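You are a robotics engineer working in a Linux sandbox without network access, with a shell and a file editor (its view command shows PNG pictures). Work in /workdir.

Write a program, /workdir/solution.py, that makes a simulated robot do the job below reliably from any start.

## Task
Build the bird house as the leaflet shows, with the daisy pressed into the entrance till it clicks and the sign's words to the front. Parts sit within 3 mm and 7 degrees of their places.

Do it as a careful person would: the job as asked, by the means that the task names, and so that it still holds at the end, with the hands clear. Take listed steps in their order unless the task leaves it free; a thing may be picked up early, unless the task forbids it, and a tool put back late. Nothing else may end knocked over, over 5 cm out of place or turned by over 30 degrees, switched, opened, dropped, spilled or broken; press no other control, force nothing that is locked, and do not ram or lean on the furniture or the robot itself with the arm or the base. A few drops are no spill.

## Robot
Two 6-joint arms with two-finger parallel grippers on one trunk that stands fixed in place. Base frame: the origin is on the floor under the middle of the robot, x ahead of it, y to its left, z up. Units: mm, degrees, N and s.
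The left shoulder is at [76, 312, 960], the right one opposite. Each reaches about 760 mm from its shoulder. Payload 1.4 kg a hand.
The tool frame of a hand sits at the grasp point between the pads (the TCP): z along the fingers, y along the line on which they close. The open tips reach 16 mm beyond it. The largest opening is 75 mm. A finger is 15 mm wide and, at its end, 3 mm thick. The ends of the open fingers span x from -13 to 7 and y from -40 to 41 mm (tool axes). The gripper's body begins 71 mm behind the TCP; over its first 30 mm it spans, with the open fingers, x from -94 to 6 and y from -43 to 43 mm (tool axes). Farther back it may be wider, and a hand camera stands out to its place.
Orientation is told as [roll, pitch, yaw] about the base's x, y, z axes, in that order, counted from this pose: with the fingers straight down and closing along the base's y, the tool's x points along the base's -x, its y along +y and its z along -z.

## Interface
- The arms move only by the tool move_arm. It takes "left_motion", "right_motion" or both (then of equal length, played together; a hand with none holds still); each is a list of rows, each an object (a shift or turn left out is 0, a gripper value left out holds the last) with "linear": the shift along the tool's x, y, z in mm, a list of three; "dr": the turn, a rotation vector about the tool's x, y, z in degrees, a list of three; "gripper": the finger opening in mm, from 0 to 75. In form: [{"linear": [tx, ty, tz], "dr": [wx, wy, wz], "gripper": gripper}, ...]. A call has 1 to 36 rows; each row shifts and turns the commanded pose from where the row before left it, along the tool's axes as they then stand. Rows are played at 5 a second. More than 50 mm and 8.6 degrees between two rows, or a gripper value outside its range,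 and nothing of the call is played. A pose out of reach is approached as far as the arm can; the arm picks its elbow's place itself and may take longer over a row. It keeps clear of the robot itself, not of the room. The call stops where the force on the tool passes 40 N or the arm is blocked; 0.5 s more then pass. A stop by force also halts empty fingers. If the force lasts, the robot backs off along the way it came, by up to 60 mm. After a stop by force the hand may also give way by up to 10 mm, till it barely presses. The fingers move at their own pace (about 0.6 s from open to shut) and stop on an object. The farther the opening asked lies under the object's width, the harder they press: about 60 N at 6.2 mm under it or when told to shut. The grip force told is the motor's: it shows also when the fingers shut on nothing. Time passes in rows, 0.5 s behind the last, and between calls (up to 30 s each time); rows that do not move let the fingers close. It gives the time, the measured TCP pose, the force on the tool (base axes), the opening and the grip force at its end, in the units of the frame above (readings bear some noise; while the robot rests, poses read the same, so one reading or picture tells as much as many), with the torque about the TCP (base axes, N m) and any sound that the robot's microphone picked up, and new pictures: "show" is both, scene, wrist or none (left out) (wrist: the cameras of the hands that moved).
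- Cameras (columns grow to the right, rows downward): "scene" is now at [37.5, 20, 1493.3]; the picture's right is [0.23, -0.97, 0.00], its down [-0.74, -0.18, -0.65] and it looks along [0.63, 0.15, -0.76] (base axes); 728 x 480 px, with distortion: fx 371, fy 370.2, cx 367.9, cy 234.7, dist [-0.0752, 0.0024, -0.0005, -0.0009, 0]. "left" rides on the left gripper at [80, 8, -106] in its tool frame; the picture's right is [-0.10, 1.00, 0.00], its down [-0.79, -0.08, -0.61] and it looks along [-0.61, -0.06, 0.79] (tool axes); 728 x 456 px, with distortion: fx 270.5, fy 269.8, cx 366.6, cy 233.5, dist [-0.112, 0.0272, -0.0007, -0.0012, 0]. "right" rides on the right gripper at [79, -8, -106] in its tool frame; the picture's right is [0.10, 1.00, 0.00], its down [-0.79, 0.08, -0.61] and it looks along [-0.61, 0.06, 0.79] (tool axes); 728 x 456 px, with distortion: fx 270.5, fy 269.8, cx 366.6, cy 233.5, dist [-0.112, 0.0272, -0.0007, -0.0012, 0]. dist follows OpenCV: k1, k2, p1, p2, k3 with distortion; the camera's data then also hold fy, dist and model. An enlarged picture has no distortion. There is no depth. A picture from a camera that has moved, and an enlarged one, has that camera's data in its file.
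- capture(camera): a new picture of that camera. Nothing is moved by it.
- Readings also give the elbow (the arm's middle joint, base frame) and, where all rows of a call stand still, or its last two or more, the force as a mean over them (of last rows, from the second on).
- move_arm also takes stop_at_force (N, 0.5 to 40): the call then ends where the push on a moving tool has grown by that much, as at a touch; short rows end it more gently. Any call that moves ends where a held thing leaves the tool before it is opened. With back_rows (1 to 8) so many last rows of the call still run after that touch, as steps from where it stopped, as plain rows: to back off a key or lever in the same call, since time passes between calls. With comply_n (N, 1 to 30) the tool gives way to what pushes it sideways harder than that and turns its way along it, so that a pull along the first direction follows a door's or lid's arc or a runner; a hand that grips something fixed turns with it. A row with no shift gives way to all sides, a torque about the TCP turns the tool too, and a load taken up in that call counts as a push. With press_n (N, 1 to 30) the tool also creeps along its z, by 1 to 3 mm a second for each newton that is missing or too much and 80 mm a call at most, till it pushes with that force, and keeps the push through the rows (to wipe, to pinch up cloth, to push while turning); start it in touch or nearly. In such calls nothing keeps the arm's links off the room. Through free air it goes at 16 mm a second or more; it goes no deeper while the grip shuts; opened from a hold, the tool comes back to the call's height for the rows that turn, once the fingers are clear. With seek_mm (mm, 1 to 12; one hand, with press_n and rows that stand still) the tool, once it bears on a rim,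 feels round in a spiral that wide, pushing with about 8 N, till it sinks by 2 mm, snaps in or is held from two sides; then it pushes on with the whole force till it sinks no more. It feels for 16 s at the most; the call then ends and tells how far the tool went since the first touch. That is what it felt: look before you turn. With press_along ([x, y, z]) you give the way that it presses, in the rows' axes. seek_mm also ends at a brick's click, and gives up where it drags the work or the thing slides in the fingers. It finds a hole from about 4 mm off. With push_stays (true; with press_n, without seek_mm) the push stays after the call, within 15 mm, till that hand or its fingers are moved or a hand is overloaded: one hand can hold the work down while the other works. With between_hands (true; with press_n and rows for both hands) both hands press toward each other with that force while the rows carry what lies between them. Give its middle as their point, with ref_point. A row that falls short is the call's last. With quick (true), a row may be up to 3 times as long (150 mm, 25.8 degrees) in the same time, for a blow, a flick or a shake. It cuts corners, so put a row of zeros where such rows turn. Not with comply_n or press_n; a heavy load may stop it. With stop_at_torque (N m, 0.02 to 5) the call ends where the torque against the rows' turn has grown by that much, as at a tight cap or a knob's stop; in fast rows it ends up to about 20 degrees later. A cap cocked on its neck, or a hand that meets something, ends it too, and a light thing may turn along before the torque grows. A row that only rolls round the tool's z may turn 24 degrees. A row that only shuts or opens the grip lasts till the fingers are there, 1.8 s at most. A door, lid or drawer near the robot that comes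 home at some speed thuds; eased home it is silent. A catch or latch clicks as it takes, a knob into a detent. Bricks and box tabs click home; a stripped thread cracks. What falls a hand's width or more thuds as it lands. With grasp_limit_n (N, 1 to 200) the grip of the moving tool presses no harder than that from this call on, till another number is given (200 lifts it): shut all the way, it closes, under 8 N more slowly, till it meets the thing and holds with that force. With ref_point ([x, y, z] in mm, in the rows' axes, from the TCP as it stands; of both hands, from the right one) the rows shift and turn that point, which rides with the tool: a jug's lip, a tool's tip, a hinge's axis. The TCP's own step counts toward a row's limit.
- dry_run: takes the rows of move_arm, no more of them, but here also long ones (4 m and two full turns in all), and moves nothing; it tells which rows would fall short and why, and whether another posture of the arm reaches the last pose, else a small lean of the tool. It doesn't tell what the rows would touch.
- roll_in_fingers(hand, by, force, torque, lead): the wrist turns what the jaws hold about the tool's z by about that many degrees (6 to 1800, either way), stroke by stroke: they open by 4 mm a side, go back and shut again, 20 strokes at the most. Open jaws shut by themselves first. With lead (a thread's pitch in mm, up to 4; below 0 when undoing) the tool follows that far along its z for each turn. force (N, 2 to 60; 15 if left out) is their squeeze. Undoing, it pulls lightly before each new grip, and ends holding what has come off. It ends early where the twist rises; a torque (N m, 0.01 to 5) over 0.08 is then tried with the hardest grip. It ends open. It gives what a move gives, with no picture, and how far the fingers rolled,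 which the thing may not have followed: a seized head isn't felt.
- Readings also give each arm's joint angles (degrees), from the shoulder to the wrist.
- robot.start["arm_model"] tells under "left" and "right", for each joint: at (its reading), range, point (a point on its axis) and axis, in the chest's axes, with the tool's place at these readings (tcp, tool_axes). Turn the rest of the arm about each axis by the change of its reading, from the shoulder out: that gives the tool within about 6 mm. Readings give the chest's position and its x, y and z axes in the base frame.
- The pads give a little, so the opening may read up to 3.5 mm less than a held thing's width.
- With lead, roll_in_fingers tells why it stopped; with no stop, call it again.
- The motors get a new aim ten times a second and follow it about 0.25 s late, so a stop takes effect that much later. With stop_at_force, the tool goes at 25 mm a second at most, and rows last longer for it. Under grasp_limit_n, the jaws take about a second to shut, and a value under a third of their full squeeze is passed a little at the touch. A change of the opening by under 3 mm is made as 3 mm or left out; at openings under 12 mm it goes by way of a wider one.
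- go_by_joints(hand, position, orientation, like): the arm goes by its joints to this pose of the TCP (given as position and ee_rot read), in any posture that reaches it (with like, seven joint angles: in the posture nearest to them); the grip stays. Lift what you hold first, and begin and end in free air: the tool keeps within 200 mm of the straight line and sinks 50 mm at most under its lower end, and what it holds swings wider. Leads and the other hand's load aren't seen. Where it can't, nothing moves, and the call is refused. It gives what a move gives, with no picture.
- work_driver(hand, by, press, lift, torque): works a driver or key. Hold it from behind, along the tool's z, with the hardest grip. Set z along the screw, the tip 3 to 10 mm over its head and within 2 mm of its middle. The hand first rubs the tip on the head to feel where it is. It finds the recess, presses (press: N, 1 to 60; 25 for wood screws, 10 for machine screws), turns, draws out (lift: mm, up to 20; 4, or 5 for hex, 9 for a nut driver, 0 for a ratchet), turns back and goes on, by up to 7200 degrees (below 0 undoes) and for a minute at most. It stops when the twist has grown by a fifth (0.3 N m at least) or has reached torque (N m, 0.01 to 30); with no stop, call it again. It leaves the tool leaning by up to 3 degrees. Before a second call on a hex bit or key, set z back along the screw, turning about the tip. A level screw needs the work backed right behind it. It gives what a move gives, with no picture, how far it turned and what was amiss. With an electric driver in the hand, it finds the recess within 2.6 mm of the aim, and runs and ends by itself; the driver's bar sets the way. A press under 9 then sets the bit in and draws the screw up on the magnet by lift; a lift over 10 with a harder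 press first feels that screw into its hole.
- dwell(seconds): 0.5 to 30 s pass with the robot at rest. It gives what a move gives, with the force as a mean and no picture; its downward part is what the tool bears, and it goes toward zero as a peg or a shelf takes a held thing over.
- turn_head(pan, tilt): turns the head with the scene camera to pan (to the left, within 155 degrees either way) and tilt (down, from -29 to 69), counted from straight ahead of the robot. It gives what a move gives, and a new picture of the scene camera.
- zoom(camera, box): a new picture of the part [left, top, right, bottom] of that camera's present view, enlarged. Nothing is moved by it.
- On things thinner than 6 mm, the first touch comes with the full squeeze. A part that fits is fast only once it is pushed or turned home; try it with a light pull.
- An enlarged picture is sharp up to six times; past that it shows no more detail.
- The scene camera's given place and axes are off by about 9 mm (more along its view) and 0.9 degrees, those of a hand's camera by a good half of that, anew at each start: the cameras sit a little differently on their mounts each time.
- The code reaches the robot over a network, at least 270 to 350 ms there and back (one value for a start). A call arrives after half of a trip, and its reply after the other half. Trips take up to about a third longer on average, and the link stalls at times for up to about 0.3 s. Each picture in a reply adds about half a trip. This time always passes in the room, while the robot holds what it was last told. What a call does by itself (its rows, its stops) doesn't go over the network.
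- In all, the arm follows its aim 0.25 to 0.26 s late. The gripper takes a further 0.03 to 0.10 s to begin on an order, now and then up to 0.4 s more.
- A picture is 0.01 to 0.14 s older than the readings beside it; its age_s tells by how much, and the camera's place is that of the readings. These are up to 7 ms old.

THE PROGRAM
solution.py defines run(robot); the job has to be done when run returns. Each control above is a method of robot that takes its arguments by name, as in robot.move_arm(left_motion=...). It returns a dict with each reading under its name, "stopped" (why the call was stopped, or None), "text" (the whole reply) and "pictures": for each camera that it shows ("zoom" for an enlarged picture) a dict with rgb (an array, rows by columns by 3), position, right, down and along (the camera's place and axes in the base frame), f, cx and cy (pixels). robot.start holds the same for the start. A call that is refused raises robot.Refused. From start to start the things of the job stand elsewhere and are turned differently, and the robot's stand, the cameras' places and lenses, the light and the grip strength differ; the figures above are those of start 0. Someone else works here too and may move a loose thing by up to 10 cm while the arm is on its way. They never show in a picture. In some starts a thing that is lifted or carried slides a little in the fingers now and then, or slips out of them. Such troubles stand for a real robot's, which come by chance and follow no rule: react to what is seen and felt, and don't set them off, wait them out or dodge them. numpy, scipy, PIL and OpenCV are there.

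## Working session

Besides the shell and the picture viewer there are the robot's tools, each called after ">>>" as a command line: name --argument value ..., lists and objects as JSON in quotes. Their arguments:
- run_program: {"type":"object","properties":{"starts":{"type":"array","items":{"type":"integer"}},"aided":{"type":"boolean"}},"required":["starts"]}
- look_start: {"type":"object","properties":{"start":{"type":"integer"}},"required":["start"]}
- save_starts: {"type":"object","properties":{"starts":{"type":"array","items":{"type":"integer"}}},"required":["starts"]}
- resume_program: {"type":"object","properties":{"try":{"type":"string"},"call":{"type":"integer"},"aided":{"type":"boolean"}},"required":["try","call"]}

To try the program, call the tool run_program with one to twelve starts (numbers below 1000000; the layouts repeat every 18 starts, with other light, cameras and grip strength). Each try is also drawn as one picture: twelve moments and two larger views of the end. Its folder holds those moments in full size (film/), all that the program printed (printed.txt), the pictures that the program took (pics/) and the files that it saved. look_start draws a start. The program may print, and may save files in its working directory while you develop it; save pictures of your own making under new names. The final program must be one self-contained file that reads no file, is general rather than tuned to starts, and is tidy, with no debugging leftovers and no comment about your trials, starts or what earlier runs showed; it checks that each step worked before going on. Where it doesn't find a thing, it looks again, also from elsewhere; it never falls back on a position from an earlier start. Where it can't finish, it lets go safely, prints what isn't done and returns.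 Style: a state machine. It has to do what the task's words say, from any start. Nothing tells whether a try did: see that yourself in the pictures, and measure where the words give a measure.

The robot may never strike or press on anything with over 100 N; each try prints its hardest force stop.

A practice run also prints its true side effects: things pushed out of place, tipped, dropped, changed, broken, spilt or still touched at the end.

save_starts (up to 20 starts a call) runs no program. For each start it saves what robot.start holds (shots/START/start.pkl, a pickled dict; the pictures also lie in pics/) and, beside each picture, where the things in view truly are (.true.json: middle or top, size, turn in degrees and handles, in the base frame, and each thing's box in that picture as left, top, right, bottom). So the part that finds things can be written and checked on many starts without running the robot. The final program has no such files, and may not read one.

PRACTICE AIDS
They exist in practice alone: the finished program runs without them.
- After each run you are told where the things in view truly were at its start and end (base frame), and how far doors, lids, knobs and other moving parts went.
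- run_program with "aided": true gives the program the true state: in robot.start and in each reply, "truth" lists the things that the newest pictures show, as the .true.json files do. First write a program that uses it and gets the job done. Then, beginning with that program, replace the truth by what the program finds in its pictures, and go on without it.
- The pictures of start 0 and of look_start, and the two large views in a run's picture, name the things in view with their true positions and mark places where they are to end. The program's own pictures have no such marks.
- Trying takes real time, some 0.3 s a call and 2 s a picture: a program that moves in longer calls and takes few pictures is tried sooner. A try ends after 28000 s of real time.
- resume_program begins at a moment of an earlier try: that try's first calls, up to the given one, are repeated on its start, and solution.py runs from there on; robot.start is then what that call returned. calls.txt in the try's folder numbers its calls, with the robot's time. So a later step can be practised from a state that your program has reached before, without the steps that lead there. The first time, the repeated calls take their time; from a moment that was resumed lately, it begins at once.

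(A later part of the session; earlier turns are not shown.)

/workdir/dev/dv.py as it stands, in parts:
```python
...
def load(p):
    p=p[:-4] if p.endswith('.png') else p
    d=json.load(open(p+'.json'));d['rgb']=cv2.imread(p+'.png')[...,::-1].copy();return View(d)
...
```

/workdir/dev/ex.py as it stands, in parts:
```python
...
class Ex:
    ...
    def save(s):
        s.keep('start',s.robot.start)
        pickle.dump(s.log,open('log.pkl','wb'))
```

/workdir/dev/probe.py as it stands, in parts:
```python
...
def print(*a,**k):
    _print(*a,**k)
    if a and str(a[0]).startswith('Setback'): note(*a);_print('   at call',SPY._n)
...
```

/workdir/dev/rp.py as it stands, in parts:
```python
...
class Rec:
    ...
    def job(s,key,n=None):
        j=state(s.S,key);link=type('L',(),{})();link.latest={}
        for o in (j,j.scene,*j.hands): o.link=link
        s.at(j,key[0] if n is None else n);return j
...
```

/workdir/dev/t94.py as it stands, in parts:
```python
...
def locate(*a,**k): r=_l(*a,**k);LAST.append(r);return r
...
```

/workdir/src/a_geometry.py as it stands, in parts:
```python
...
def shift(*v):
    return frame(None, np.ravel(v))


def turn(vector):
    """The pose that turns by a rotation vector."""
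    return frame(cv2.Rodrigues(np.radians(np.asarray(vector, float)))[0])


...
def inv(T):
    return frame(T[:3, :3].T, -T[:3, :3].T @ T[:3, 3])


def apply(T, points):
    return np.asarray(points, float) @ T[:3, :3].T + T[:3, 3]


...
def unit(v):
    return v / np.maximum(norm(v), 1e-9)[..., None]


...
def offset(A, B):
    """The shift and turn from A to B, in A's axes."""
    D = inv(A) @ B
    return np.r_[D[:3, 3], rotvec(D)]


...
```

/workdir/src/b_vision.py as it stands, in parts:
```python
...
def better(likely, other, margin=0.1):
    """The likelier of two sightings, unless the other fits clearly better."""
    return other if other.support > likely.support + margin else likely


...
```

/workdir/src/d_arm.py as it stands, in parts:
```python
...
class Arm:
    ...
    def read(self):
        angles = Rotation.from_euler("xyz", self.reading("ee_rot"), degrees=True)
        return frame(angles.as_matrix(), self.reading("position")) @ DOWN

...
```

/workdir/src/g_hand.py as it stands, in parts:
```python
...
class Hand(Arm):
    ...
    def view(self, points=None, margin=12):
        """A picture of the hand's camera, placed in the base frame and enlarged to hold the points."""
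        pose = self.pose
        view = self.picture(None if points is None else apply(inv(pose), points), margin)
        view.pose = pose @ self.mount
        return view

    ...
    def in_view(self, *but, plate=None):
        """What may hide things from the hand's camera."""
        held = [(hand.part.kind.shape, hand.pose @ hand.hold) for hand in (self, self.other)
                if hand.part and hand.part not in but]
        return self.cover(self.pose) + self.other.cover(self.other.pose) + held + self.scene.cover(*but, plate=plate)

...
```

```bash
cd /workdir && cat src/b_vision.py && grep -n "FENCE" src/*.py
```

```text
# ---------------------------------------------------------------- pictures and fitting shapes to them

# Turns the logarithms of red, green and blue into brightness and two colour contrasts, alike in any light.
TONES = np.float32([(1 / 3, 1 / 3, 1 / 3), (-2, 2, 0), (0.6, 0.6, -1.2)]).T
FAINT_EDGE = 0.07  # the strength at which an edge counts by half


class View:
    """One picture with its camera."""

    def __init__(self, picture):
        self.rgb = np.asarray(picture["rgb"])
        self.height, self.width = self.rgb.shape[:2]
        axes = np.array([picture["right"], picture["down"], picture["along"]]).T
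        self.told = np.array(picture["position"])
        self.pose = frame(Rotation.from_matrix(axes).as_matrix(), self.told)
        self.focal = np.array([picture["f"], picture.get("fy", picture["f"])])
        self.centre = np.array([picture["cx"], picture["cy"]])
        self.dist = np.array(picture.get("dist", [0.0] * 5), float)
        self.layers = {}

    def pixels(self, points):
        """Where points, given in the camera's axes, show."""
        depth = np.maximum(points[..., 2], 1.0)
        x, y = (points[..., 0] / depth).clip(-2.5, 2.5), (points[..., 1] / depth).clip(-2.5, 2.5)
        k1, k2, p1, p2, k3 = self.dist
        r2 = x * x + y * y
        gain = 1 + r2 * (k1 + r2 * (k2 + r2 * k3))
        u = x * gain + 2 * p1 * x * y + p2 * (r2 + 2 * x * x)
        v = y * gain + 2 * p2 * x * y + p1 * (r2 + 2 * y * y)
        return np.stack([u, v], -1) * self.focal + self.centre

    def inside(self, pixels, margin=3):
        return ((pixels > margin) & (pixels < (self.width - 1 - margin, self.height - 1 - margin))).all(-1)

    def soft(self, blur):
        if blur not in self.layers:
            self.layers[blur] = cv2.GaussianBlur(self.rgb.astype(np.float32), (0, 0), blur) + 25
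        return self.layers[blur]

    def sample(self, image, pixels):
        shape = pixels.shape[:-1]
        flat = pixels.reshape(-1, 2).astype(np.float32)
        flat = np.pad(flat, ((0, -len(flat) % 512), (0, 0))).reshape(-1, 512, 2)
        values = cv2.remap(image, flat, None, cv2.INTER_LINEAR, borderMode=cv2.BORDER_REPLICATE)
        return values.reshape(-1, *image.shape[2:])[:int(np.prod(shape))].reshape(*shape, *image.shape[2:])


class Outline:
    """The edge points of a shape that a view shows, with the way in which they move in it."""

    def __init__(self, view, shape, pose, cover=(), only=None):
        self.view = view
        local = inv(view.pose) @ pose
        eye = inv(local)[:3, 3]
        sight = unit(eye - shape.points)
        facing = (shape.normals * sight[:, None]).sum(2)
        keep = (facing.max(1) > 0.02) & ~(shape.rounded & (facing.min(1) > 0))
        rim = np.cross(sight, shape.along)
        keep &= norm(rim) > 0.15
        seen = apply(local, shape.points)
        keep &= view.inside(view.pixels(seen)) & (seen[:, 2] > 20)
        if only is not None:
            keep &= only(shape.points)
        index = np.flatnonzero(keep)
        lifted = shape.points[index] + 0.12 * shape.normals[index].sum(1) + 0.3 * sight[index]
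        shown = ~shape.hides(np.eye(4), eye, lifted)
        lifted = apply(pose, lifted)
        for other, other_pose in cover:
            shown &= ~other.hides(other_pose, view.pose[:3, 3], lifted)
        index = index[shown]
        rim = unit(rim) * np.sign((rim * shape.normals.sum(1)).sum(1, keepdims=True))
        self.points = (shape.cores + shape.fillet * rim)[index]
        self.share = shape.share[index]
        self.pixels = view.pixels(apply(local, self.points))
        self.tangent = unit(view.pixels(apply(local, self.points + 0.2 * shape.along[index])) - self.pixels)
        self.normal = self.tangent[:, ::-1] * (1, -1)

    def moves(self, pose):
        """How far each point moves across its edge when the shape goes to another pose."""
        pixels = self.view.pixels(apply(inv(self.view.pose) @ pose, self.points))
        return ((pixels - self.pixels) * self.normal).sum(1)

    def profile(self, reach, blur, step):
        """The strength of an edge at each distance across each point."""
        steps = np.arange(-round(reach / step) - 1, round(reach / step) + 2) * step
        across = self.pixels[:, None] + steps[:, None] * self.normal[:, None]
        image = self.view.soft(blur)
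        rgb = sum(self.view.sample(image, across + k * blur * self.tangent[:, None]) for k in (-2, 0, 2)) / 3
        level = rgb.mean(1, keepdims=True) if reach < 16 else rgb[:, 1:-1]
        strength = norm((rgb[:, 2:] - rgb[:, :-2]) / level @ TONES) / (2 * step) * np.hypot(blur, 0.9) * 2.5
        return steps[1:-1], strength * self.view.inside(across[:, 1:-1], 1)

    def match(self, reach, blur):
        """For each point the distance to the likeliest edge, and how clear that edge is (0 to 1)."""
        step = max(0.5, blur / 2)
        steps, strength = self.profile(reach + step, blur, step)
        left, mid, right = strength[:, :-2], strength[:, 1:-1], strength[:, 2:]
        clear = mid ** 2 / (mid ** 2 + FAINT_EDGE ** 2)
        merit = ((mid >= left) & (mid > right)) * clear * mid ** 0.25 * np.exp(-(steps[1:-1] / reach) ** 2)
        rows, best = np.arange(len(mid)), merit.argmax(1)
        left, mid, right = left[rows, best], mid[rows, best], right[rows, best]
        fine = (0.5 * (left - right) / np.minimum(left - 2 * mid + right, -1e-9)).clip(-1, 1)
        return steps[1:-1][best] + fine * step, clear[rows, best] * (merit[rows, best] > 0)


class Fit:
    """Fits unknowns so that shapes meet the edges in pictures.

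    Each item is (view, shape, a function from the unknowns to the shape's pose, what may cover it, which points
    count). The spread tells how far each unknown may lie from zero.
    """

    def __init__(self, items, spread):
        self.items = [tuple(item) + ((), None)[len(item) - 3:] for item in items]
        self.spread = np.array(spread, float)
        self.value = np.zeros(len(self.spread))
        self.support, self.shown, self.merit = 0.0, 0.0, -1.0

    def outlines(self):
        found = [(Outline(view, shape, pose(self.value), cover, only), pose)
                 for view, shape, pose, cover, only in self.items]
        return [(outline, pose) for outline, pose in found if len(outline.points)]

    def slopes(self, outlines):
        steps = np.diag(np.minimum(self.spread, 1.0) * 0.02)
        return np.concatenate([np.array([outline.moves(pose(self.value + step)) / step.sum() for step in steps]).T
                               for outline, pose in outlines])

    def search(self, trials, blur):
        """Goes to that one of many changes of the unknowns at which most edges are met."""
        outlines = self.outlines()
        if not outlines:
            return self
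        pick = slice(None, None, 1 + sum(len(o.points) for o, _ in outlines) // 500)
        moves = np.float32(self.slopes(outlines)[pick]) @ np.float32(trials).T / (blur / 2)
        reach = min(int(np.abs(moves).max()) + 1, 300)
        strength = np.concatenate([o.profile(reach * blur / 2, blur, blur / 2)[1] for o, _ in outlines])[pick]
        share = np.concatenate([o.share for o, _ in outlines])[pick]
        clear = strength / (strength + 3 * FAINT_EDGE)
        clear = (clear - cv2.blur(clear, (21, 1))) * share[:, None]
        columns = (moves + reach + 0.5).astype(int).clip(0, 2 * reach)
        merit = np.take_along_axis(clear, columns, 1).sum(0) / share.sum()
        merit -= 0.002 * (((self.value + trials) / self.spread) ** 2).sum(1)
        self.value, self.merit = self.value + trials[merit.argmax()], merit.max()
        return self

    def refine(self, reaches):
        """Draws the edges onto the likeliest ones within each of these reaches (in pixels) in turn."""
        for reach in reaches:
            outlines = self.outlines()
            if not outlines:
                self.support, self.shown = 0.0, 0.0
                return self
            blur = 0.8 if reach < 4 else 1.4 if reach < 10 else 2.4
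            gap, clear = np.concatenate([o.match(reach, blur) for o, _ in outlines], 1)
            share = np.concatenate([o.share for o, _ in outlines])
            slopes = self.slopes(outlines)
            change = np.zeros(len(self.value))
            for scale in reach * np.array([1.0, 0.6, 0.4, 0.3, 0.3]):
                rest = gap - slopes @ change
                weight = share * clear / (1 + (rest / scale) ** 2) ** 2 / (2 * scale) ** 2
                normal = slopes.T @ (slopes * weight[:, None]) + np.diag(self.spread ** -2)
                change = np.linalg.solve(normal, slopes.T @ (weight * gap) - self.value / self.spread ** 2)
            self.value = self.value + change
            met = share * clear * (np.abs(gap - slopes @ change) < 1.0)
            self.support, self.shown = met.sum() / max(share.sum(), 20), share.sum()
        return self


def grid(*axes):
    """All combinations of values; each axis is (half its range, its step), or None for zero alone."""
    ranges = [[0.0] if axis is None else np.arange(-round(axis[0] / axis[1]), round(axis[0] / axis[1]) + 1) * axis[1]
              for axis in axes]
    return np.stack(np.meshgrid(*ranges, indexing="ij"), -1).reshape(-1, len(axes))


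Sighting = collections.namedtuple("Sighting", "pose support shown")


def locate(views, shape, guesses, spread, span=None, cover=(), axes=None):
    """Fits a shape near a guessed pose, or near the best of several.

    It shifts and turns in the given axes, or else about its middle. The span is the grid that is searched in the
    first view; further views add detail.
    """
    def begin(guess):
        pivot = shift(apply(guess, shape.middle)) if axes is None else axes
        local = inv(pivot) @ guess
        fit = Fit([(views[0], shape, lambda v: pivot @ nudge(v) @ local, cover)], spread)
        return fit.search(trials, 2.0) if span else fit

    def finish(fit):
        fit.refine((10, 7, 5, 3, 2) if span else (5, 3, 2))
        fit.items = [(view, *fit.items[0][1:]) for view in views]
        fit.refine((5, 3, 2, 2) if len(views) > 1 else (2,))
        return Sighting(fit.items[0][2](fit.value), fit.support, fit.shown)

    trials = grid(*span) if span else None
    fits = sorted(map(begin, np.reshape(guesses, (-1, 4, 4))), key=lambda fit: -fit.merit)
    return max(map(finish, fits[:4]), key=lambda seen: seen.support)


def better(likely, other, margin=0.1):
    """The likelier of two sightings, unless the other fits clearly better."""
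    return other if other.support > likely.support + margin else likely


def across(view, pose, reach, step, swing, turn_step):
    """The span of shifts across the line of sight to a pose, and of turns about the upright."""
    along = np.abs(np.reshape(pose, (-1, 4, 4))[0, :3, 3] - view.pose[:3, 3]).argmax()
    return *[None if axis == along else (reach, step) for axis in range(3)], None, None, (swing, turn_step)


def locate_widely(view, shape, pose, doubt, cover):
    """Fits a plate or a board that may be 40 mm and 6 degrees from the pose, times the doubt."""
    spread = np.array((20, 20, 12, 4, 4, 5)) * doubt
    guesses = [shift(step * doubt) @ pose for step in grid((28, 28), (28, 28), (12, 12))]
    seen = locate([view], shape, guesses, spread, across(view, pose, *np.array((14, 2, 6, 2)) * doubt), cover)
    if seen.support > 0.8:
        return seen
    guesses = [seen.pose @ nudge(step * doubt) for step in grid(None, None, (6, 6), (3, 3), (3, 3), None)]
    return better(seen, locate([view], shape, guesses, spread / 2, across(view, pose, 6, 1, 3, 1), cover), 0)
src/c_parts.py:35:FENCE = Shape([slab(PICKET + (x, 0), 5) for x in (-24, -8, 8, 24)]
src/c_parts.py:178:A_FENCE = Kind("fence", FENCE, hull(block(64, 5, 0, 27), block(58, 5, 27, 40), block(40, 4, -11, 0)), WHITE, 2,
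src/c_parts.py:207:    Step(A_FENCE, shift(-60, -68, 0), ()), Step(A_FENCE, shift(60, -68, 0), ()),
src/c_parts.py:216:           + [(A_FENCE, (x, -110, 12), (41, 5, 12)) for x in (-85, 15)]}
```

```bash
cd /workdir && ls runs/*/held.pkl | tr '\n' ' '; cat dev/t91.py; cat dev/probe.py | head -60; grep -n "holderr\|SLIDE\|Setback\|# pick\|# stow" runs/049_start269/spy.txt | tail -75 | cut -c1-110
```

```text
runs/044_start236/held.pkl runs/044_start237/held.pkl runs/044_start238/held.pkl runs/044_start239/held.pkl runs/044_start240/held.pkl runs/044_start241/held.pkl runs/044_start242/held.pkl runs/044_start243/held.pkl runs/044_start244/held.pkl runs/044_start245/held.pkl runs/044_start246/held.pkl runs/044_start247/held.pkl runs/049_start260/held.pkl runs/049_start261/held.pkl runs/049_start262/held.pkl runs/049_start263/held.pkl runs/049_start264/held.pkl runs/049_start265/held.pkl runs/049_start266/held.pkl runs/049_start267/held.pkl runs/049_start268/held.pkl runs/049_start269/held.pkl # all looks at held parts with a wide search: near and slid supports
exec(open('/workdir/dev/rp.py').read())
import os
for d in sorted(glob.glob('/workdir/runs/03[6-9]*')+glob.glob('/workdir/runs/04[2-9]*')):
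    run=d.split('/')[-1]
    if not os.path.exists(d+'/states.pkl'): continue
    L=pickle.load(open(d+'/log.pkl','rb'));V=open(d+'/vision.txt').read().split('\n')
    n=0;st='';S={};lastslide=''
    for l in open(d+'/spy.txt'):
        if l[0]!='#': n=int(l.split()[0]);S[n]=(st,lastslide)
        elif l.split()[1] in('carry','insert'): st=l[2:].strip()
        elif l.split()[1]=='pick': lastslide='';st=''
        elif l.split()[1]=='SLIDE': lastslide=l[2:].strip()
    by=collections.defaultdict(list)
    for e,v in zip(L,V): by[e[0],e[1]].append((e,v))
    for (n,name),es in by.items():
        if name in S.get(n,('',))[0] and len(es)>=3 and es[0][0][6] is not None and len(es[0][0][2])==2 and np.allclose(es[2][0][6],es[0][0][6]) and es[2][0][4] is not None and norm(es[0][0][6][:3,3]-es[0][0][3][:3,3])>3:
            g=lambda e:(e[0][5],float(re.search(r'n=(\d+)',e[1]).group(1)))
            a,b,c=map(g,es[:3]);near=b if b[0]>a[0]+.04 else a
            took=c[0]>near[0]+.1 and c[0]*c[1]>near[0]*near[1]
            if took or (near[0]<.55): print(run,n,*S[n],'| near %.2f/%d slid %.2f/%d'%(*near,*c),'TOOK' if took else '',offset(es[0][0][3],es[2][0][4]).round(1))


import pickle, base64, io, os, zlib
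KN={'corner post':A_POST,'side wall':A_WALL,'plain gable':A_GABLE,'entrance gable':AN_ENTRANCE,'daisy ring':A_DAISY,'garden sign':A_SIGN,'picket fence':A_FENCE,'pitched roof':A_ROOF,'wooden bird':A_BIRD}
NAMES={id(k.shape):k.name for k in KN.values()};NAMES.update({id(v):k for k,v in BASES.items()})
_locate=locate
_vis=open('vision.txt','w')
def locate(views,shape,pose,spread,span=None,cover=(),axes=None):
    s=_locate(views,shape,pose,spread,span,cover,axes);pose=min(np.reshape(pose,(-1,4,4)),key=lambda p:norm(offset(p,s.pose)))
    _vis.write(f"{SPY._n} {NAMES.get(id(shape),'house')} sup={s.support:.2f} n={s.shown:.0f} d={offset(pose,s.pose)} at={s.pose[:3,3].round(1)} yaw={yaw_of(s.pose):.1f} up={s.pose[2,2]:.2f}\n");_vis.flush()
    LOG.append((SPY._n,NAMES.get(id(shape),'house'),[(getattr(v,'call',None),v.pose) for v in views],pose,s.pose,s.support,axes))
    return s
_vinit=View.__init__
def _vi(self,picture): _vinit(self,picture);self.call=SPY._n
View.__init__=_vi
def note(*a): SPY._f.write('# '+' '.join(map(str,a))+'\n');SPY._f.flush()
_play=Arm.play
PLAYS=[]
def _p(s,*a,**k):
    r=_play(s,*a,**k);PLAYS.append((SPY._n,s.name,s.aim,s.read,s.joints,s.force,np.array(s.reading('ft_torque'))));return r
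Arm.play=_p
def report(sc):
    print('bases',{k:(v[:2,3].round(1).tolist(),round(float(yaw_of(v)),1)) for k,v in sc.bases.items()})
    for p in sc.parts:
        T=sc.pose_of(p)
        print('  ',p.kind.name,p.step,None if T is None else (apply(T,p.kind.shape.middle).round(1),round(float(yaw_of(T)),1),round(float(np.degrees(np.arccos(min(1,T[2,2])))),1)))

class _Pk(pickle.Pickler):
    def persistent_id(s,o):
        if isinstance(o,Kind): return 'K'+o.name
        if isinstance(o,Link): return 'L'
        if isinstance(o,type) and globals().get(o.__name__) is o: return 'T'+o.__name__
        if isinstance(o,np.ndarray) and o.size>20000: return 'N'
class _Un(pickle.Unpickler):
    def persistent_load(s,i):
        return {'K':lambda:[k for k in KN.values() if k.name==i[1:]][0],'L':lambda:s.link,'T':lambda:globals()[i[1:]],'N':lambda:None}[i[0]]()
def save_state(job,name):
    b=io.BytesIO();_Pk(b).dump(job);STATES[SPY._n,name]=zlib.compress(b.getvalue())
STATES={};RESUME=None
def resumed(robot):
    name,blob=RESUME;u=_Un(io.BytesIO(zlib.decompress(base64.b64decode(blob))));u.link=Link(robot);job=u.load();job.scene.chart=None
    if 'left_position' not in u.link.latest: u.link.call('dwell',seconds=0.5)
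    return job,getattr(job,name)
def _wrap(name):
    f=getattr(Job,name)
    def g(s):
        note(name,s.part and s.part.kind.name,s.plan and s.plan.goal.step,*([f'{s.plan.arm.name[0].upper()}{s.plan.grasp.width:.0f}/{s.plan.grasp.tilt}'] if s.plan else []));save_state(s,name);return f(s)
    g.__name__=name;setattr(Job,name,g)
for _n,_f in list(vars(Job).items()):
    if callable(_f) and _f.__code__.co_argcount==1 and _n!='run': _wrap(_n)
_sp=Hand.sight_place
def _sight_place(s,plan,base):
    b,g=_sp(s,plan,base);P=s.pose@s.hold;k=s.part.kind
    note('  mouth',(apply(inv(g)@P,k.mouth)-k.mouth-(0,0,plan.goal.sink)).round(1).tolist(),'rot',rotvec(inv(g)@P).round(1),'lag',offset(s.read,s.aim).round(1)[:3]);return b,g
Hand.sight_place=_sight_place
_ld=Hand.lead
def _lead(s,goal,c):
    r=_ld(s,goal,c)
    if c[-1][2]<0: note('  rub' if len(c)>9 else '  lead',round(c[-1][2],1),'->',offset(goal,s.pose@s.hold).round(1))
    return r
1300:#   holderr [ 3.7  0.3  5.1  0.1 -7.5  0.7]
1309:#   holderr [ 1.1  0.1  3.2  0.  -7.7  0.4]
1318:#   holderr [ 1.1  0.1  3.1  0.2 -7.6  0.6]
1331:#   holderr [ 3.7  0.1  5.1  0.1 -7.6  0. ]
1340:#   holderr [ 3.7 -0.   5.1 -0.2 -7.6  0.2]
1349:#   holderr [ 1.2  0.   3.3 -0.1 -7.7  0.5]
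1358:#   holderr [ 3.7  0.   5.1 -0.2 -7.6  0.2]
1367:#   holderr [ 3.7  0.1  5.1  0.  -7.6  0.1]
1380:#   holderr [ 1.1  0.   3.1 -0.1 -7.6  0.5]
1393:#   holderr [ 2.2  0.1  4.  -0.  -7.6  0.4]
1406:#   holderr [ 1.1  0.1  3.2  0.1 -7.7  0.6]
1419:#   holderr [ 2.2  0.1  4.   0.  -7.6  0.2]
1428:#   holderr [ 1.1  0.   3.2 -0.1 -7.6  0.6]
1437:#   holderr [ 1.1  0.2  3.2  0.2 -7.6  0.5]
1444:# Setback: the fence does not go in.
1462:#   holderr [ 0.4  0.1 -0.9  0.2  0.6  0. ]
1463:# Setback: the fence has slid in the fingers.
1472:# stow fence None
1478:#   holderr [ 0.1 -0.  -1.  -0.   0.6  0. ]
1486:#   holderr [ 0.2 -0.  -1.   0.1  0.6  0. ]
1493:#   holderr [-1.5  0.  -1.9  0.1  0.5  0.1]
1505:#   holderr [-0.3 -0.1 -1.3 -0.   0.7 -0.1]
1518:#   holderr [ 0.2 -0.  -1.  -0.1  0.6  0.2]
1531:#   holderr [-0.4 -0.  -1.4  0.   0.7 -0. ]
1544:#   holderr [ 0.2  0.1 -1.   0.1  0.7  0.2]
1557:#   holderr [ 0.2 -0.  -1.  -0.   0.6  0.2]
1570:#   holderr [ 0.2  0.1 -0.9  0.1  0.6  0.2]
1579:#   holderr [-0.6  0.  -1.4  0.1  0.4  0. ]
1592:#   holderr [-0.4  0.  -1.4  0.1  0.6  0.2]
1605:#   holderr [-0.4 -0.  -1.4 -0.1  0.7  0.2]
1618:#   holderr [-0.4  0.  -1.4  0.   0.7  0.2]
1631:#   holderr [-0.4  0.  -1.4  0.   0.8  0.2]
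1644:#   holderr [ 0.2  0.  -0.9  0.1  0.6  0.1]
1657:#   holderr [-0.1 -0.  -1.2  0.   0.6  0.2]
1670:#   holderr [-0.4  0.  -1.4  0.1  0.6  0.2]
1683:#   holderr [-0.4  0.  -1.4  0.1  0.8  0.1]
1696:#   holderr [-0.4 -0.  -1.4  0.   0.6  0.1]
1709:#   holderr [-1.5  0.  -1.9  0.1  0.6  0.1]
1722:#   holderr [-0.4  0.  -1.4  0.1  0.7  0.1]
1735:#   holderr [-0.1 -0.  -1.2 -0.1  0.7  0.1]
1742:# Setback: the fence does not go in.
1752:# stow fence None
1758:#   holderr [-0.1  0.  -1.1  0.   0.6  0.1]
1766:#   holderr [ 0.2 -0.1 -1.  -0.1  0.6  0.1]
1773:#   holderr [ 0.2  0.  -1.   0.1  0.7  0.1]
1785:#   holderr [-0.4  0.  -1.3  0.1  0.6  0.1]
1798:#   holderr [-0.4  0.  -1.3 -0.   0.6  0.1]
1811:#   holderr [-1.5  0.  -1.9  0.1  0.6  0.1]
1824:#   holderr [-0.1 -0.  -1.1 -0.   0.6  0.1]
1833:#   holderr [-0.1 -0.  -1.1 -0.1  0.7  0.2]
1846:#   holderr [-0.4  0.  -1.3  0.   0.6  0.1]
1855:#   holderr [-0.4  0.  -1.4  0.1  0.6  0.1]
1868:#   holderr [-0.3  0.  -1.4  0.1  0.7  0.1]
1881:#   holderr [-0.4 -0.1 -1.3 -0.1  0.5  0.2]
1894:#   holderr [ 0.2 -0.  -0.9 -0.   0.6  0.1]
1907:#   holderr [-0.3 -0.  -1.3  0.1  0.6 -0.1]
1916:#   holderr [-0.3  0.1 -1.3  0.1  0.7  0.1]
1929:#   holderr [-0.3  0.  -1.4 -0.   0.8  0.1]
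1942:#   holderr [-0.4  0.  -1.3  0.1  0.6  0.2]
1955:#   holderr [-0.2  0.  -1.3  0.1  0.7  0.2]
1964:#   holderr [-0.3 -0.  -1.4 -0.   0.8  0.1]
1977:#   holderr [-0.3 -0.  -1.4  0.   0.7  0.1]
1990:#   holderr [-0.3 -0.  -1.3 -0.1  0.7  0.2]
2003:#   holderr [-0.3 -0.  -1.3  0.1  0.6 -0.1]
2006:# Setback: the fence does not go in.
2016:# stow fence None
2029:# pick fence None R5/30
2030:# SLIDE fence 5.2 -5.0
2048:#   holderr [-1.2  0.3  3.1 -0.3  4.7 -0. ]
2056:#   holderr [-0.8  0.2  3.1 -0.1  5.  -0. ]
2064:#   holderr [-0.9  0.2  3.  -0.2  4.9 -0. ]
2089:# pick fence 10 R64/40
2105:#   holderr [ 0.5  0.1 -0.8  0.1 -0.1 -0. ]
2114:#   holderr [ 0.4  0.1 -0.7 -0.  -0.  -0.1]
2121:#   holderr [ 0.4  0.1 -0.7 -0.  -0.  -0.1]
```

```bash
cd /workdir && cat > dev/t99.py <<'E'
exec(open('/workdir/dev/t94.py').read().split("if __name__")[0])
import os
def fits(h,views,before):
    kind,hand,cover=h.part.kind,h.pose,h.in_view(h.part);thin=h.taken_by.width<8
    lean,depth=4 if kind.rolls else .8,.7 if thin else 2.5
    sight=apply(before,kind.mouth).mean(0)-h.mount[:3,3];axes=hand@turn(Y*np.degrees(np.arctan2(sight[0],sight[2])))
    near=better(*[locate(o,kind.shape,hand@before,(1+r/3,.7,depth,lean,lean,lean),((r,.3),(1,.25),None,None,None,None),cover,axes) for o,r in((views,1.5),(views[::-1],6))],.04)
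    down=-unit(hand[2,:3]*(1,0,1))
    def wide(vs,slides,tilts):
        g=[hand@shift(0,0,8)@turn(Y*t)@shift(down*s-8*Z)@before for s in slides for t in tilts]
        return locate(vs,kind.shape,g,(4,.7,2*depth,lean,4,lean),((5,.5),None,None,None,(6,1.5),None),cover,axes)
    return near,wide(views,range(0,36,7),(-24,-12,0,12,24)),wide(views[::-1],range(0,16,3),(-8,-4,0,4,8))
for d in sorted(sum((glob.glob('/workdir/runs/'+p+'*') for p in sys.argv[1:]),[])):
    run=d.split('/')[-1];R=Rec(run);last=None
    for n,name,calls,_,true in pickle.load(open(d+'/held.pkl','rb')):
        j=R.job((n,'held'));h=[x for x in j.hands if x.name==name][0]
        if h.taken_by.width>=8 or h.refuge is not None: continue
        views=[R.view(h,c) for c in calls]
        s=f'{run[4:]} {n} {h.part.kind.name[:5]} {name[0]}{h.taken_by.tilt} prior {offset(inv(true),inv(h.first_hold))[[0,2,4]].round(1)}'
        for f in fits(h,views,h.first_hold): s+=f' | {f.support:.2f}/{f.shown:.0f} {offset(inv(true),inv(inv(h.pose)@f.pose))[[0,2,4]].round(1)}'
        print(s,flush=True)
E
(time python dev/t99.py 049 > /tmp/a.txt) 2>&1 | grep real & python dev/t99.py 044 > /tmp/b.txt; wait; cat /tmp/a.txt /tmp/b.txt | tr -s ' ' | grep -v "side " | head -120
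```

```text
real	0m43.033s
start265 576 fence r30 prior [ 6.2 10.8 0. ] | 0.57/144 [2.8 9.1 0.2] | 0.64/166 [ 0.1 3.4 -1.3] | 0.67/168 [ 0.2 -0.2 0.3]
start265 682 fence r30 prior [ 5.3 9.9 -7.5] | 0.60/132 [ 4.5 9.4 -7.7] | 0.53/181 [ -4.6 -15.2 5.9] | 0.74/144 [ 0.9 -0.8 0.4]
start265 830 fence r30 prior [ 5.3 9.9 -7.5] | 0.60/131 [ 4.6 9.4 -7.4] | 0.68/154 [ 2.5 3.3 -6. ] | 0.74/138 [-0.1 0.9 1.9]
start265 969 fence r30 prior [ 5.3 9.9 -7.5] | 0.59/130 [ 4.7 9.4 -7.5] | 0.70/138 [-0.3 -2.4 4.6] | 0.75/138 [-0.2 1. 2.2]
start265 978 fence r30 prior [-0.3 -2.4 4.6] | 0.71/137 [-0.2 -2.4 4.4] | 0.63/108 [-1.4 -2. 16.8] | 0.72/138 [ 0.3 -2.2 3.3]
start265 1030 fence r30 prior [0. 0. 0.] | 0.69/167 [0.2 0. 0.2] | 0.68/166 [ 0.3 -0. 0.4] | 0.71/168 [0.1 0.4 0.5]
start267 595 fence r30 prior [4.5 7.8 0. ] | 0.46/110 [ 3.7 7.4 -0.1] | 0.70/129 [-0.6 0.5 0.6] | 0.71/130 [-0.1 -0.3 0.1]
start267 605 fence r30 prior [-0.6 0.5 0.6] | 0.72/126 [-0.6 0.5 0.6] | 0.71/125 [-0.5 0.4 0.6] | 0.72/127 [-0.5 0.4 0.6]
start267 685 fence r40 prior [0. 0. 0.] | 0.62/125 [0.7 0.1 0.1] | 0.64/126 [ 1. -0.6 0.2] | 0.71/156 [ 1. -0.4 0.4]
start268 557 sign r10 prior [ 1.3 4.4 -5.3] | 0.57/193 [ 1.6 4.3 -5.3] | 0.68/186 [ 1.8 3.8 -3.3] | 0.78/185 [ 1. 0.8 -0.3]
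start268 640 fence r30 prior [ 5.6 10. -2.5] | 0.59/130 [ 5.2 9.9 -2.7] | 0.69/180 [ 0.6 -1.5 -2.6] | 0.73/164 [-0.4 -0.3 0.2]
start268 732 fence r30 prior [ 6.4 11. 0. ] | 0.49/173 [ 5.9 10.8 0. ] | 0.71/224 [ 0.5 -0.7 0.1] | 0.71/225 [ 0.7 -1.2 -0.2]
start268 742 fence r30 prior [ 0.5 -0.7 0.1] | 0.67/218 [ 0.5 -0.7 0.2] | 0.67/220 [ 0.4 -0.8 0.4] | 0.68/220 [ 0.2 -0.5 0.8]
start269 675 fence r30 prior [ 3.1 4.6 -7.6] | 0.59/126 [ 3.6 5. -7.6] | 0.57/126 [-6.1 -8.1 16.6] | 0.69/125 [ 0.3 -0.7 0.4]
start269 810 fence r30 prior [ 3.1 4.6 -7.6] | 0.61/127 [ 3.6 5. -7.6] | 0.56/126 [-6.1 -8.2 16.7] | 0.72/123 [ 0.5 -1.1 0.3]
start269 946 fence r30 prior [ 3.1 4.6 -7.6] | 0.57/126 [ 3.6 5. -7.6] | 0.70/124 [ 0.4 -0.9 0.6] | 0.68/133 [ 0.7 1.6 -3.2]
start269 955 fence r30 prior [ 0.4 -0.9 0.6] | 0.64/125 [ 0.1 -1. 0.6] | 0.62/134 [-4.9 -7.3 10.3] | 0.74/148 [-0.2 -1.7 -3.5]
start269 1108 fence r30 prior [ 0.4 -0.9 0.6] | 0.64/129 [-0.1 -1.1 0.6] | 0.65/138 [-1.1 -6.8 2.2] | 0.76/151 [-0.2 -1.8 -4.3]
start269 1274 fence r30 prior [2.1 4.3 5. ] | 0.59/193 [-1.2 3.1 4.7] | 0.47/215 [-10.3 -12.3 16.9] | 0.60/202 [ 0.3 -1.4 -0.1]
start237 505 sign r20 prior [ 4. 10.6 4.5] | 0.33/206 [ 3.3 10.5 4.5] | 0.81/237 [-0.2 -1.7 0.1] | 0.80/236 [ 0.1 -1. -0.2]
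start237 515 sign r20 prior [-0.2 -1.7 0.1] | 0.85/212 [ 0.2 -1.5 -0.3] | 0.85/212 [ 0.3 -1.6 -0.4] | 0.85/212 [ 0.3 -1.5 -0.4]
start237 635 fence r30 prior [0. 0. 0.] | 0.68/170 [-0. -0.1 0.4] | 0.69/170 [ 0.1 -0.3 0.7] | 0.69/170 [ 0.1 -0.3 0.7]
start238 622 sign r20 prior [0. 0. 0.] | 0.80/171 [1.1 0.3 0.1] | 0.79/171 [1.2 0.4 0. ] | 0.80/171 [ 1.2 0.4 -0. ]
start238 659 fence r30 prior [0. 0. 0.] | 0.60/142 [-0.5 -0.2 -0.1] | 0.58/131 [-11.9 -11.5 23. ] | 0.70/155 [ 0.6 -0.7 -4.9]
start238 707 fence r30 prior [ 1.3 -0.2 -10.6] | 0.59/171 [ 0.9 -0.4 -10.9] | 0.60/169 [-0.2 -1.5 -8. ] | 0.62/171 [ 0.8 -2.5 -8.5]
start238 864 fence r30 prior [ 1.3 -0.2 -10.6] | 0.61/160 [ 1.1 -0.4 -10.5] | 0.52/208 [ -9.9 -13.7 0.3] | 0.68/162 [ 1.2 -3. -7.6]
start238 1019 fence r30 prior [ 1.3 -0.2 -10.6] | 0.60/166 [ 1.4 -0.1 -10.5] | 0.59/164 [ 1.3 -0.2 -10. ] | 0.64/163 [-0.4 -1.2 -6.1]
start238 1177 fence r30 prior [ 1.3 -0.2 -10.6] | 0.63/163 [ 1.7 0.1 -10.5] | 0.63/163 [ 1.6 0. -10.1] | 0.66/159 [ 0.2 -2. -5.6]
start238 1370 fence r30 prior [ 2.2 3.7 -0.6] | 0.61/186 [-0.7 2.2 -0.3] | 0.66/185 [ 0.8 -1.2 -0.5] | 0.66/188 [-0. 0.4 0.2]
start239 606 fence r40 prior [6.1 7.2 2.3] | 0.53/141 [5.8 7.1 2.3] | 0.64/213 [-5.7 -2.4 25.8] | 0.71/227 [ 0.5 -0.8 0.8]
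start239 616 fence r40 prior [-5.7 -2.4 25.8] | 0.57/215 [-5.6 -2.4 25.9] | 0.70/190 [ 1. -1.9 -0.1] | 0.60/218 [-6. -1.9 27.4]
start239 626 fence r40 prior [ 1. -1.9 -0.1] | 0.69/218 [ 1. -1.8 -0.1] | 0.62/153 [ 0.9 -1.8 -0. ] | 0.69/202 [ 0.8 -1.8 0.5]
start240 539 sign r20 prior [0. 0. 0.] | 0.76/194 [0.5 0.1 0.2] | 0.77/196 [0.4 0.2 0.3] | 0.76/196 [0.5 0.2 0.2]
start240 580 fence r30 prior [ 6.4 10.9 2.6] | 0.50/125 [ 5.8 10.7 2.6] | 0.68/178 [-0.1 -0.1 0.7] | 0.69/178 [-0.4 0.5 0.8]
start240 590 fence r30 prior [-0.1 -0.1 0.7] | 0.69/176 [-0. -0.1 0.7] | 0.70/176 [-0.1 -0.1 0.7] | 0.69/176 [-0. -0.1 0.7]
start240 674 fence r30 prior [0. 0. 0.] | 0.66/169 [-0.3 -0. -0.2] | 0.66/169 [-0.4 0. -0.2] | 0.67/169 [-0.4 0. -0.2]
start246 764 sign r20 prior [ 4. 10.6 4.5] | 0.50/203 [ 1.2 10.1 4.6] | 0.68/237 [ 0.5 -1.6 0.9] | 0.74/231 [ 1.5 -0.4 -0.1]
start246 779 sign r20 prior [ 0.5 -1.6 0.9] | 0.72/217 [ 0.6 -1.6 0.7] | 0.80/211 [ 1.8 -1.4 -0.3] | 0.80/211 [ 2.5 -3.5 -0.6]
start246 832 fence l10 prior [1. 5.7 0. ] | 0.66/272 [-1.1 4.8 0.3] | 0.68/285 [ 0.3 -0.5 -1.1] | 0.72/272 [-0.5 2.1 -0.4]
start246 930 fence r-20 prior [-2.4 6.7 -0. ] | 0.58/216 [-2.1 6.8 0.1] | 0.55/285 [ 7.2 -11.1 -10. ] | 0.78/219 [-0.5 0.1 -0.4]
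start247 535 fence r30 prior [0. 0. 0.] | 0.62/130 [ 0. -0.1 0.4] | 0.66/128 [ 0. -0.6 1.3] | 0.66/127 [ 0.4 -1.3 1.1]
start247 617 fence r30 prior [0. 0. 0.] | 0.65/134 [ 0.4 0.3 -0. ] | 0.66/134 [ 0.4 0.3 -0.1] | 0.65/134 [0.2 0.6 0.2]
```

```bash
cd /workdir && sed -n '1472,1560p' runs/049_start269/spy.txt | grep "^#" | cut -c1-170; awk 'NR>=1478 && NR<=1560 && !/^#/ {print $1,$2}' runs/049_start269/spy.txt | tr '\n' ' '
```

```text
# stow fence None
# carry fence None R5/0.0
#   holderr [ 0.1 -0.  -1.  -0.   0.6  0. ]
#   mouth [[1.7, -0.3, 46.6], [1.7, -0.6, 46.7]] rot [ 0.5 -0.1 -0.4] lag [-1.5 -0.7  0.9]
# insert fence None R5/0.0
#   holderr [ 0.2 -0.  -1.   0.1  0.6  0. ]
#   mouth [[0.6, 1.0, 10.4], [0.6, 1.0, 10.6]] rot [ 0.3 -0.2 -0.1] lag [-1.8  0.1  1.6]
#   holderr [-1.5  0.  -1.9  0.1  0.5  0.1]
#   mouth [[0.5, -0.5, 1.8], [0.5, -0.4, 1.8]] rot [0.1 0.  0.2] lag [-1.5 -0.4  1.1]
#   lead -2.6 -> [ 0.4 -0.1  0.5 -0.   0.   0.1]
#   rub -5.5 -> [-0.4  0.2  0.3 -0.1  0.2 -0. ]
#   felt [0.0,-0.0,0.5]
#   holderr [-0.3 -0.1 -1.3 -0.   0.7 -0.1]
#   mouth [[-1.9, 1.3, 6.3], [-1.9, 1.2, 6.0]] rot [-0.   0.5 -0.1] lag [-0.6  1.   2. ]
#   felt [0.0,0.0,1.5]
#   lead -2.6 -> [-1.   0.2 -0.1  0.1  0.2  0. ]
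#   rub -5.5 -> [-1.2  0.5  0.   0.5  0.6 -0.2]
#   felt [1.7,0.1,1.5]
#   holderr [ 0.2 -0.  -1.  -0.1  0.6  0.2]
#   mouth [[0.4, -1.3, 4.9], [0.4, -1.0, 4.9]] rot [0.  0.  0.5] lag [-0.3  0.   1.2]
#   felt [2.0,0.1,1.9]
#   lead -2.6 -> [-0.5  0.6  0.1  0.1 -0.1 -0.1]
#   rub -5.5 -> [-1.5  0.4 -0.1  0.2  0.2 -0.4]
#   felt [0.0,-0.0,1.9]
#   holderr [-0.4 -0.  -1.4  0.   0.7 -0. ]
#   mouth [[0.3, 1.6, 4.6], [0.3, 1.2, 4.4]] rot [ 0.1  0.3 -0.6] lag [0.3 1.  0.6]
#   felt [0.0,0.0,1.2]
#   lead -2.6 -> [ 1.1 -0.5 -0.1 -0.1 -0.4 -0.2]
#   rub -5.5 -> [ 0.5 -0.3 -0.2  0.2 -0.2 -0.1]
#   felt [1.2,0.1,1.1]
#   holderr [ 0.2  0.1 -1.   0.1  0.7  0.2]
#   mouth [[-0.0, -1.1, 4.4], [-0.0, -0.8, 4.5]] rot [ 0.  -0.2  0.3] lag [-0.1 -0.2 -0.2]
#   felt [1.9,0.1,1.8]
#   lead -2.6 -> [ 0.4 -0.5  0.2 -0.2  0.1  0.4]
#   rub -5.5 -> [ 0.5  0.7  0.3 -0.   0.5  0. ]
#   felt [0.0,-0.0,1.9]
#   holderr [ 0.2 -0.  -1.  -0.   0.6  0.2]
#   mouth [[1.9, 0.3, 5.9], [1.9, 0.3, 5.8]] rot [-0.  0. -0.] lag [-0.8  0.2  0.7]
#   felt [-0.0,0.0,1.8]
956 move_arm 957 move_arm 958 capture 959 zoom 960 zoom 961 move_arm 962 move_arm 963 capture 964 zoom 965 zoom 966 move_arm 967 move_arm 968 move_arm 969 move_arm 970 capture 971 zoom 972 zoom 973 move_arm 974 move_arm 975 move_arm 976 move_arm 977 capture 978 zoom 979 zoom 980 move_arm 981 move_arm 982 move_arm 983 move_arm 984 capture 985 zoom 986 zoom 987 move_arm 988 move_arm 989 move_arm 990 move_arm 991 capture 992 zoom 993 zoom 994 move_arm 995 move_arm 996 move_arm 997 move_arm 998 capture 999 zoom 1000 zoom 1001 move_arm 
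```

```bash
cd /workdir && cat > /tmp/v.py <<'E'
exec(open('/workdir/dev/rp.py').read())
R=Rec('049_start269')
from PIL import Image
ims=[Image.open(R.files[n]).convert('RGB').resize((640,400)) for n in (958,963,964,965)]
o=Image.new('RGB',(1280,800))
for i,m in enumerate(ims): o.paste(m,(i%2*640,i//2*400))
o.save('/tmp/m.png')
E
python /tmp/v.py; awk '$1>=946 && $1<=1000' runs/049_start269/vision.txt | grep -v fence | cut -c1-150 | head -30; grep -n "def holders" -A22 src/f_scene.py;  grep -n "def rests" -A25 src/f_scene.py; grep -n "def sockets" -A14 src/f_scene.py
```

```text
950 plate sup=0.99 n=149 d=[ 0.    0.01  0.   -0.    0.   -0.  ] at=[438.2  46.8 766. ] yaw=-90.0 up=1.00
950 left sup=0.87 n=417 d=[ 0.03  0.01  0.04  0.    0.   -0.  ] at=[398.2 332.3 756. ] yaw=-90.1 up=1.00
950 right sup=0.84 n=190 d=[ 0.01  0.01  0.04  0.   -0.   -0.02] at=[ 406.1 -270.8  756. ] yaw=-84.6 up=1.00
951 post sup=0.90 n=94 d=[ 0.04  0.12 -0.06 -0.06  0.41 -0.29] at=[418.7  89.1 765. ] yaw=-0.4 up=1.00
951 post sup=0.90 n=86 d=[-0.12  0.01 -0.15  0.26 -0.21  0.65] at=[503.3   4.3 765.4] yaw=-0.8 up=1.00
951 post sup=0.88 n=64 d=[-0.04 -0.13 -0.09  0.31 -0.05  0.07] at=[503.1  89.  765. ] yaw=0.2 up=1.00
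951 post sup=0.96 n=93 d=[ 0.03  0.12 -0.02  0.16  0.1   0.54] at=[419.    4.7 765.4] yaw=-0.3 up=1.00
951 side wall sup=0.49 n=30 d=[ 0.01 -0.21  0.01  0.7  -0.04  0.58] at=[461.1   4.6 766. ] yaw=-0.1 up=1.00
951 side wall sup=0.93 n=22 d=[ 0.02 -0.08  0.02  0.38 -0.24  0.7 ] at=[460.9  89.  765.7] yaw=-0.2 up=1.00
951 plain gable sup=0.86 n=35 d=[-0.42  0.19 -0.14 -0.07 -0.07 -0.15] at=[501.9  46.6 766.1] yaw=89.6 up=1.00
951 entrance gable sup=0.82 n=46 d=[ 0.16  0.42  0.14  0.86 -0.47 -0.33] at=[418.3  46.  766.4] yaw=-90.7 up=1.00
951 sign sup=0.89 n=164 d=[-0.07  0.44 -0.11  1.2  -0.26 -0.57] at=[392.6 119.7 766. ] yaw=-89.4 up=1.00
955 right sup=0.87 n=99 d=[ 0.82 -0.02 -1.45 -0.23 -0.41  0.14] at=[ 406.2 -271.6  754.6] yaw=-84.5 up=1.00
955 right sup=0.87 n=99 d=[ 0.82 -0.02 -1.45 -0.23 -0.4   0.14] at=[ 406.2 -271.6  754.6] yaw=-84.5 up=1.00
960 right sup=0.83 n=94 d=[ 0.19 -0.09 -0.19 -0.09  0.03 -0.06] at=[ 406.2 -271.7  754.6] yaw=-84.6 up=1.00
960 right sup=0.82 n=94 d=[ 0.2  -0.09 -0.18 -0.09  0.03 -0.06] at=[ 406.2 -271.7  754.6] yaw=-84.6 up=1.00
965 right sup=0.79 n=96 d=[ 0.37 -0.13 -0.03 -0.01  0.02 -0.1 ] at=[ 406.1 -272.1  754.5] yaw=-84.7 up=1.00
965 right sup=0.79 n=96 d=[ 0.39 -0.15 -0.03 -0.01  0.02 -0.11] at=[ 406.1 -272.1  754.5] yaw=-84.7 up=1.00
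972 right sup=0.77 n=92 d=[ 0.61  0.04 -0.01  0.   -0.04 -0.11] at=[ 406.2 -272.7  754.5] yaw=-84.8 up=1.00
972 right sup=0.77 n=92 d=[ 0.61  0.03 -0.02  0.   -0.04 -0.11] at=[ 406.2 -272.7  754.5] yaw=-84.8 up=1.00
979 right sup=0.80 n=98 d=[ 0.09  0.19  0.16 -0.01 -0.    0.08] at=[ 406.4 -272.7  754.7] yaw=-84.7 up=1.00
979 right sup=0.80 n=98 d=[ 0.08  0.19  0.17 -0.01 -0.    0.08] at=[ 406.4 -272.7  754.7] yaw=-84.7 up=1.00
986 right sup=0.79 n=89 d=[-1.29  0.05  0.09 -0.01 -0.01  0.16] at=[ 406.4 -271.5  754.8] yaw=-84.5 up=1.00
986 right sup=0.79 n=89 d=[-1.29  0.05  0.09 -0.01 -0.01  0.16] at=[ 406.4 -271.5  754.8] yaw=-84.5 up=1.00
993 right sup=0.81 n=96 d=[ 1.27 -0.34 -0.03  0.01 -0.05 -0.17] at=[ 406.1 -272.8  754.7] yaw=-84.7 up=1.00
993 right sup=0.81 n=96 d=[ 1.26 -0.34 -0.04  0.01 -0.05 -0.17] at=[ 406.1 -272.7  754.7] yaw=-84.7 up=1.00
1000 right sup=0.76 n=99 d=[-1.33  0.08  0.03 -0.02  0.06  0.2 ] at=[ 406.1 -271.4  754.8] yaw=-84.5 up=1.00
1000 right sup=0.76 n=99 d=[-1.33  0.08  0.03 -0.02  0.06  0.2 ] at=[ 406.1 -271.4  754.8] yaw=-84.5 up=1.00
364:    def holders(self, kind, *but):
365-        """The places in those of a kind's holders that hold no part."""
366-        places = [Place(self, side, shift(place), size[2] if kind.sink > 50 else kind.sink)
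367-                  for side in BOARDS for other, place, size in HOLDERS[side] if other is kind]
368-        return [place for place in places if self.vacant(place, *but)]
369-
370-    def vacant(self, place, *but):
371-        return all(norm((place.pose - self.pose_of(part))[:3, 3]) > 10 for part in self.standing(*but))
372-
373-    def sockets(self, part, goal):
374-        """Where a part can be stood up on its way to its goal: holders, and the open slots of its kind."""
375-        kind = part.kind
376-        slots = [self.slot(step) for step in self.open_steps() if STEPS[step].kind is kind]
377-        slots = [slot for slot in slots if kind is A_BIRD or not slot.guides and slot.step != goal.step]
378-        return [Place(self, place.base, place.slot @ turn(Z * yaw), place.sink, None, place.guides, 2)
379-                for place in self.holders(kind, part) + slots if self.vacant(place, part)
380-                for yaw in range(0, 360 // len(kind.twins), 45 if kind is A_BIRD else 180)]
381-
382-    def busy_spots(self):
383-        """Where the next step needs room: at its slot, and where the parts for it are or were last seen."""
384-        step = self.open_steps()[0]
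385-        poses = [part.last if part.pose is None else part.pose for part in self.parts
386-                 if part.kind is STEPS[step].kind and part.step is None]
389:    def rests(self, part):
390-        """Where a part can be laid down: near the plate if it is needed next, and else out of the way."""
391-        kind, places = part.kind, []
392-        needed = kind is STEPS[self.open_steps()[0]].kind
393-        spots, liking = (self.bases["plate"][None, :3, 3], -0.03) if needed else (self.busy_spots(), 0.3)
394-        for name, rest, yaw in itertools.product(BASES if needed else BOARDS, kind.rests, range(0, 360, 45)):
395-            if kind in (A_POST, A_BIRD) and rest[2, 2] > 0.9:
396-                continue
397-            base, (top, *holders) = self.bases[name], BASES[name].solids
398-            room = Room(self.obstacles(part, name) + [(holder, base) for holder in map(hull, holders)])
399-            slots = np.array([standing(x, y, 0, yaw) @ rest for x, y in grid((110, 27.5), (110, 27.5))])
400-            inside = (np.abs(placed(kind.balls, slots)[..., :2]) < top.outline.max(0) - 5).all((1, 2))
401-            outlines = placed(kind.balls, base @ slots) * (1, 1, 0, 0)
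402-            low, high = (room.gap(outlines + (0, 0, base[2, 3] + z, radius)) for z, radius in ((10, 0), (70, 20)))
403-            away = norm((base @ slots)[:, None, :2, 3] - spots[:, :2]).min(1)
404-            merit = np.where(inside & (low > 8), low + high / 2 + liking * away, -np.inf)
405-            if np.isfinite(merit.max()):
406-                places.append(Place(self, name, slots[merit.argmax()], 0, cost=4 if needed else 12 - merit.max() / 12))
407-        return places
408-
409-    def find_in_holders(self):
410-        """Looks for each missing part in a vacant holder: in the nearest to where it was last seen."""
411-        guessed = []
412-        for part in self.missing():
413-            if poses := [place.pose for place in self.holders(part.kind)]:
414-                part.pose = min(poses, key=lambda pose: 0 if part.last is None else norm((pose - part.last)[:3, 3]))
373:    def sockets(self, part, goal):
374-        """Where a part can be stood up on its way to its goal: holders, and the open slots of its kind."""
375-        kind = part.kind
376-        slots = [self.slot(step) for step in self.open_steps() if STEPS[step].kind is kind]
377-        slots = [slot for slot in slots if kind is A_BIRD or not slot.guides and slot.step != goal.step]
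378-        return [Place(self, place.base, place.slot @ turn(Z * yaw), place.sink, None, place.guides, 2)
379-                for place in self.holders(kind, part) + slots if self.vacant(place, part)
380-                for yaw in range(0, 360 // len(kind.twins), 45 if kind is A_BIRD else 180)]
381-
382-    def busy_spots(self):
383-        """Where the next step needs room: at its slot, and where the parts for it are or were last seen."""
384-        step = self.open_steps()[0]
385-        poses = [part.last if part.pose is None else part.pose for part in self.parts
386-                 if part.kind is STEPS[step].kind and part.step is None]
387-        return np.array([pose[:3, 3] for pose in [self.slot(step).pose, *poses] if pose is not None])
```

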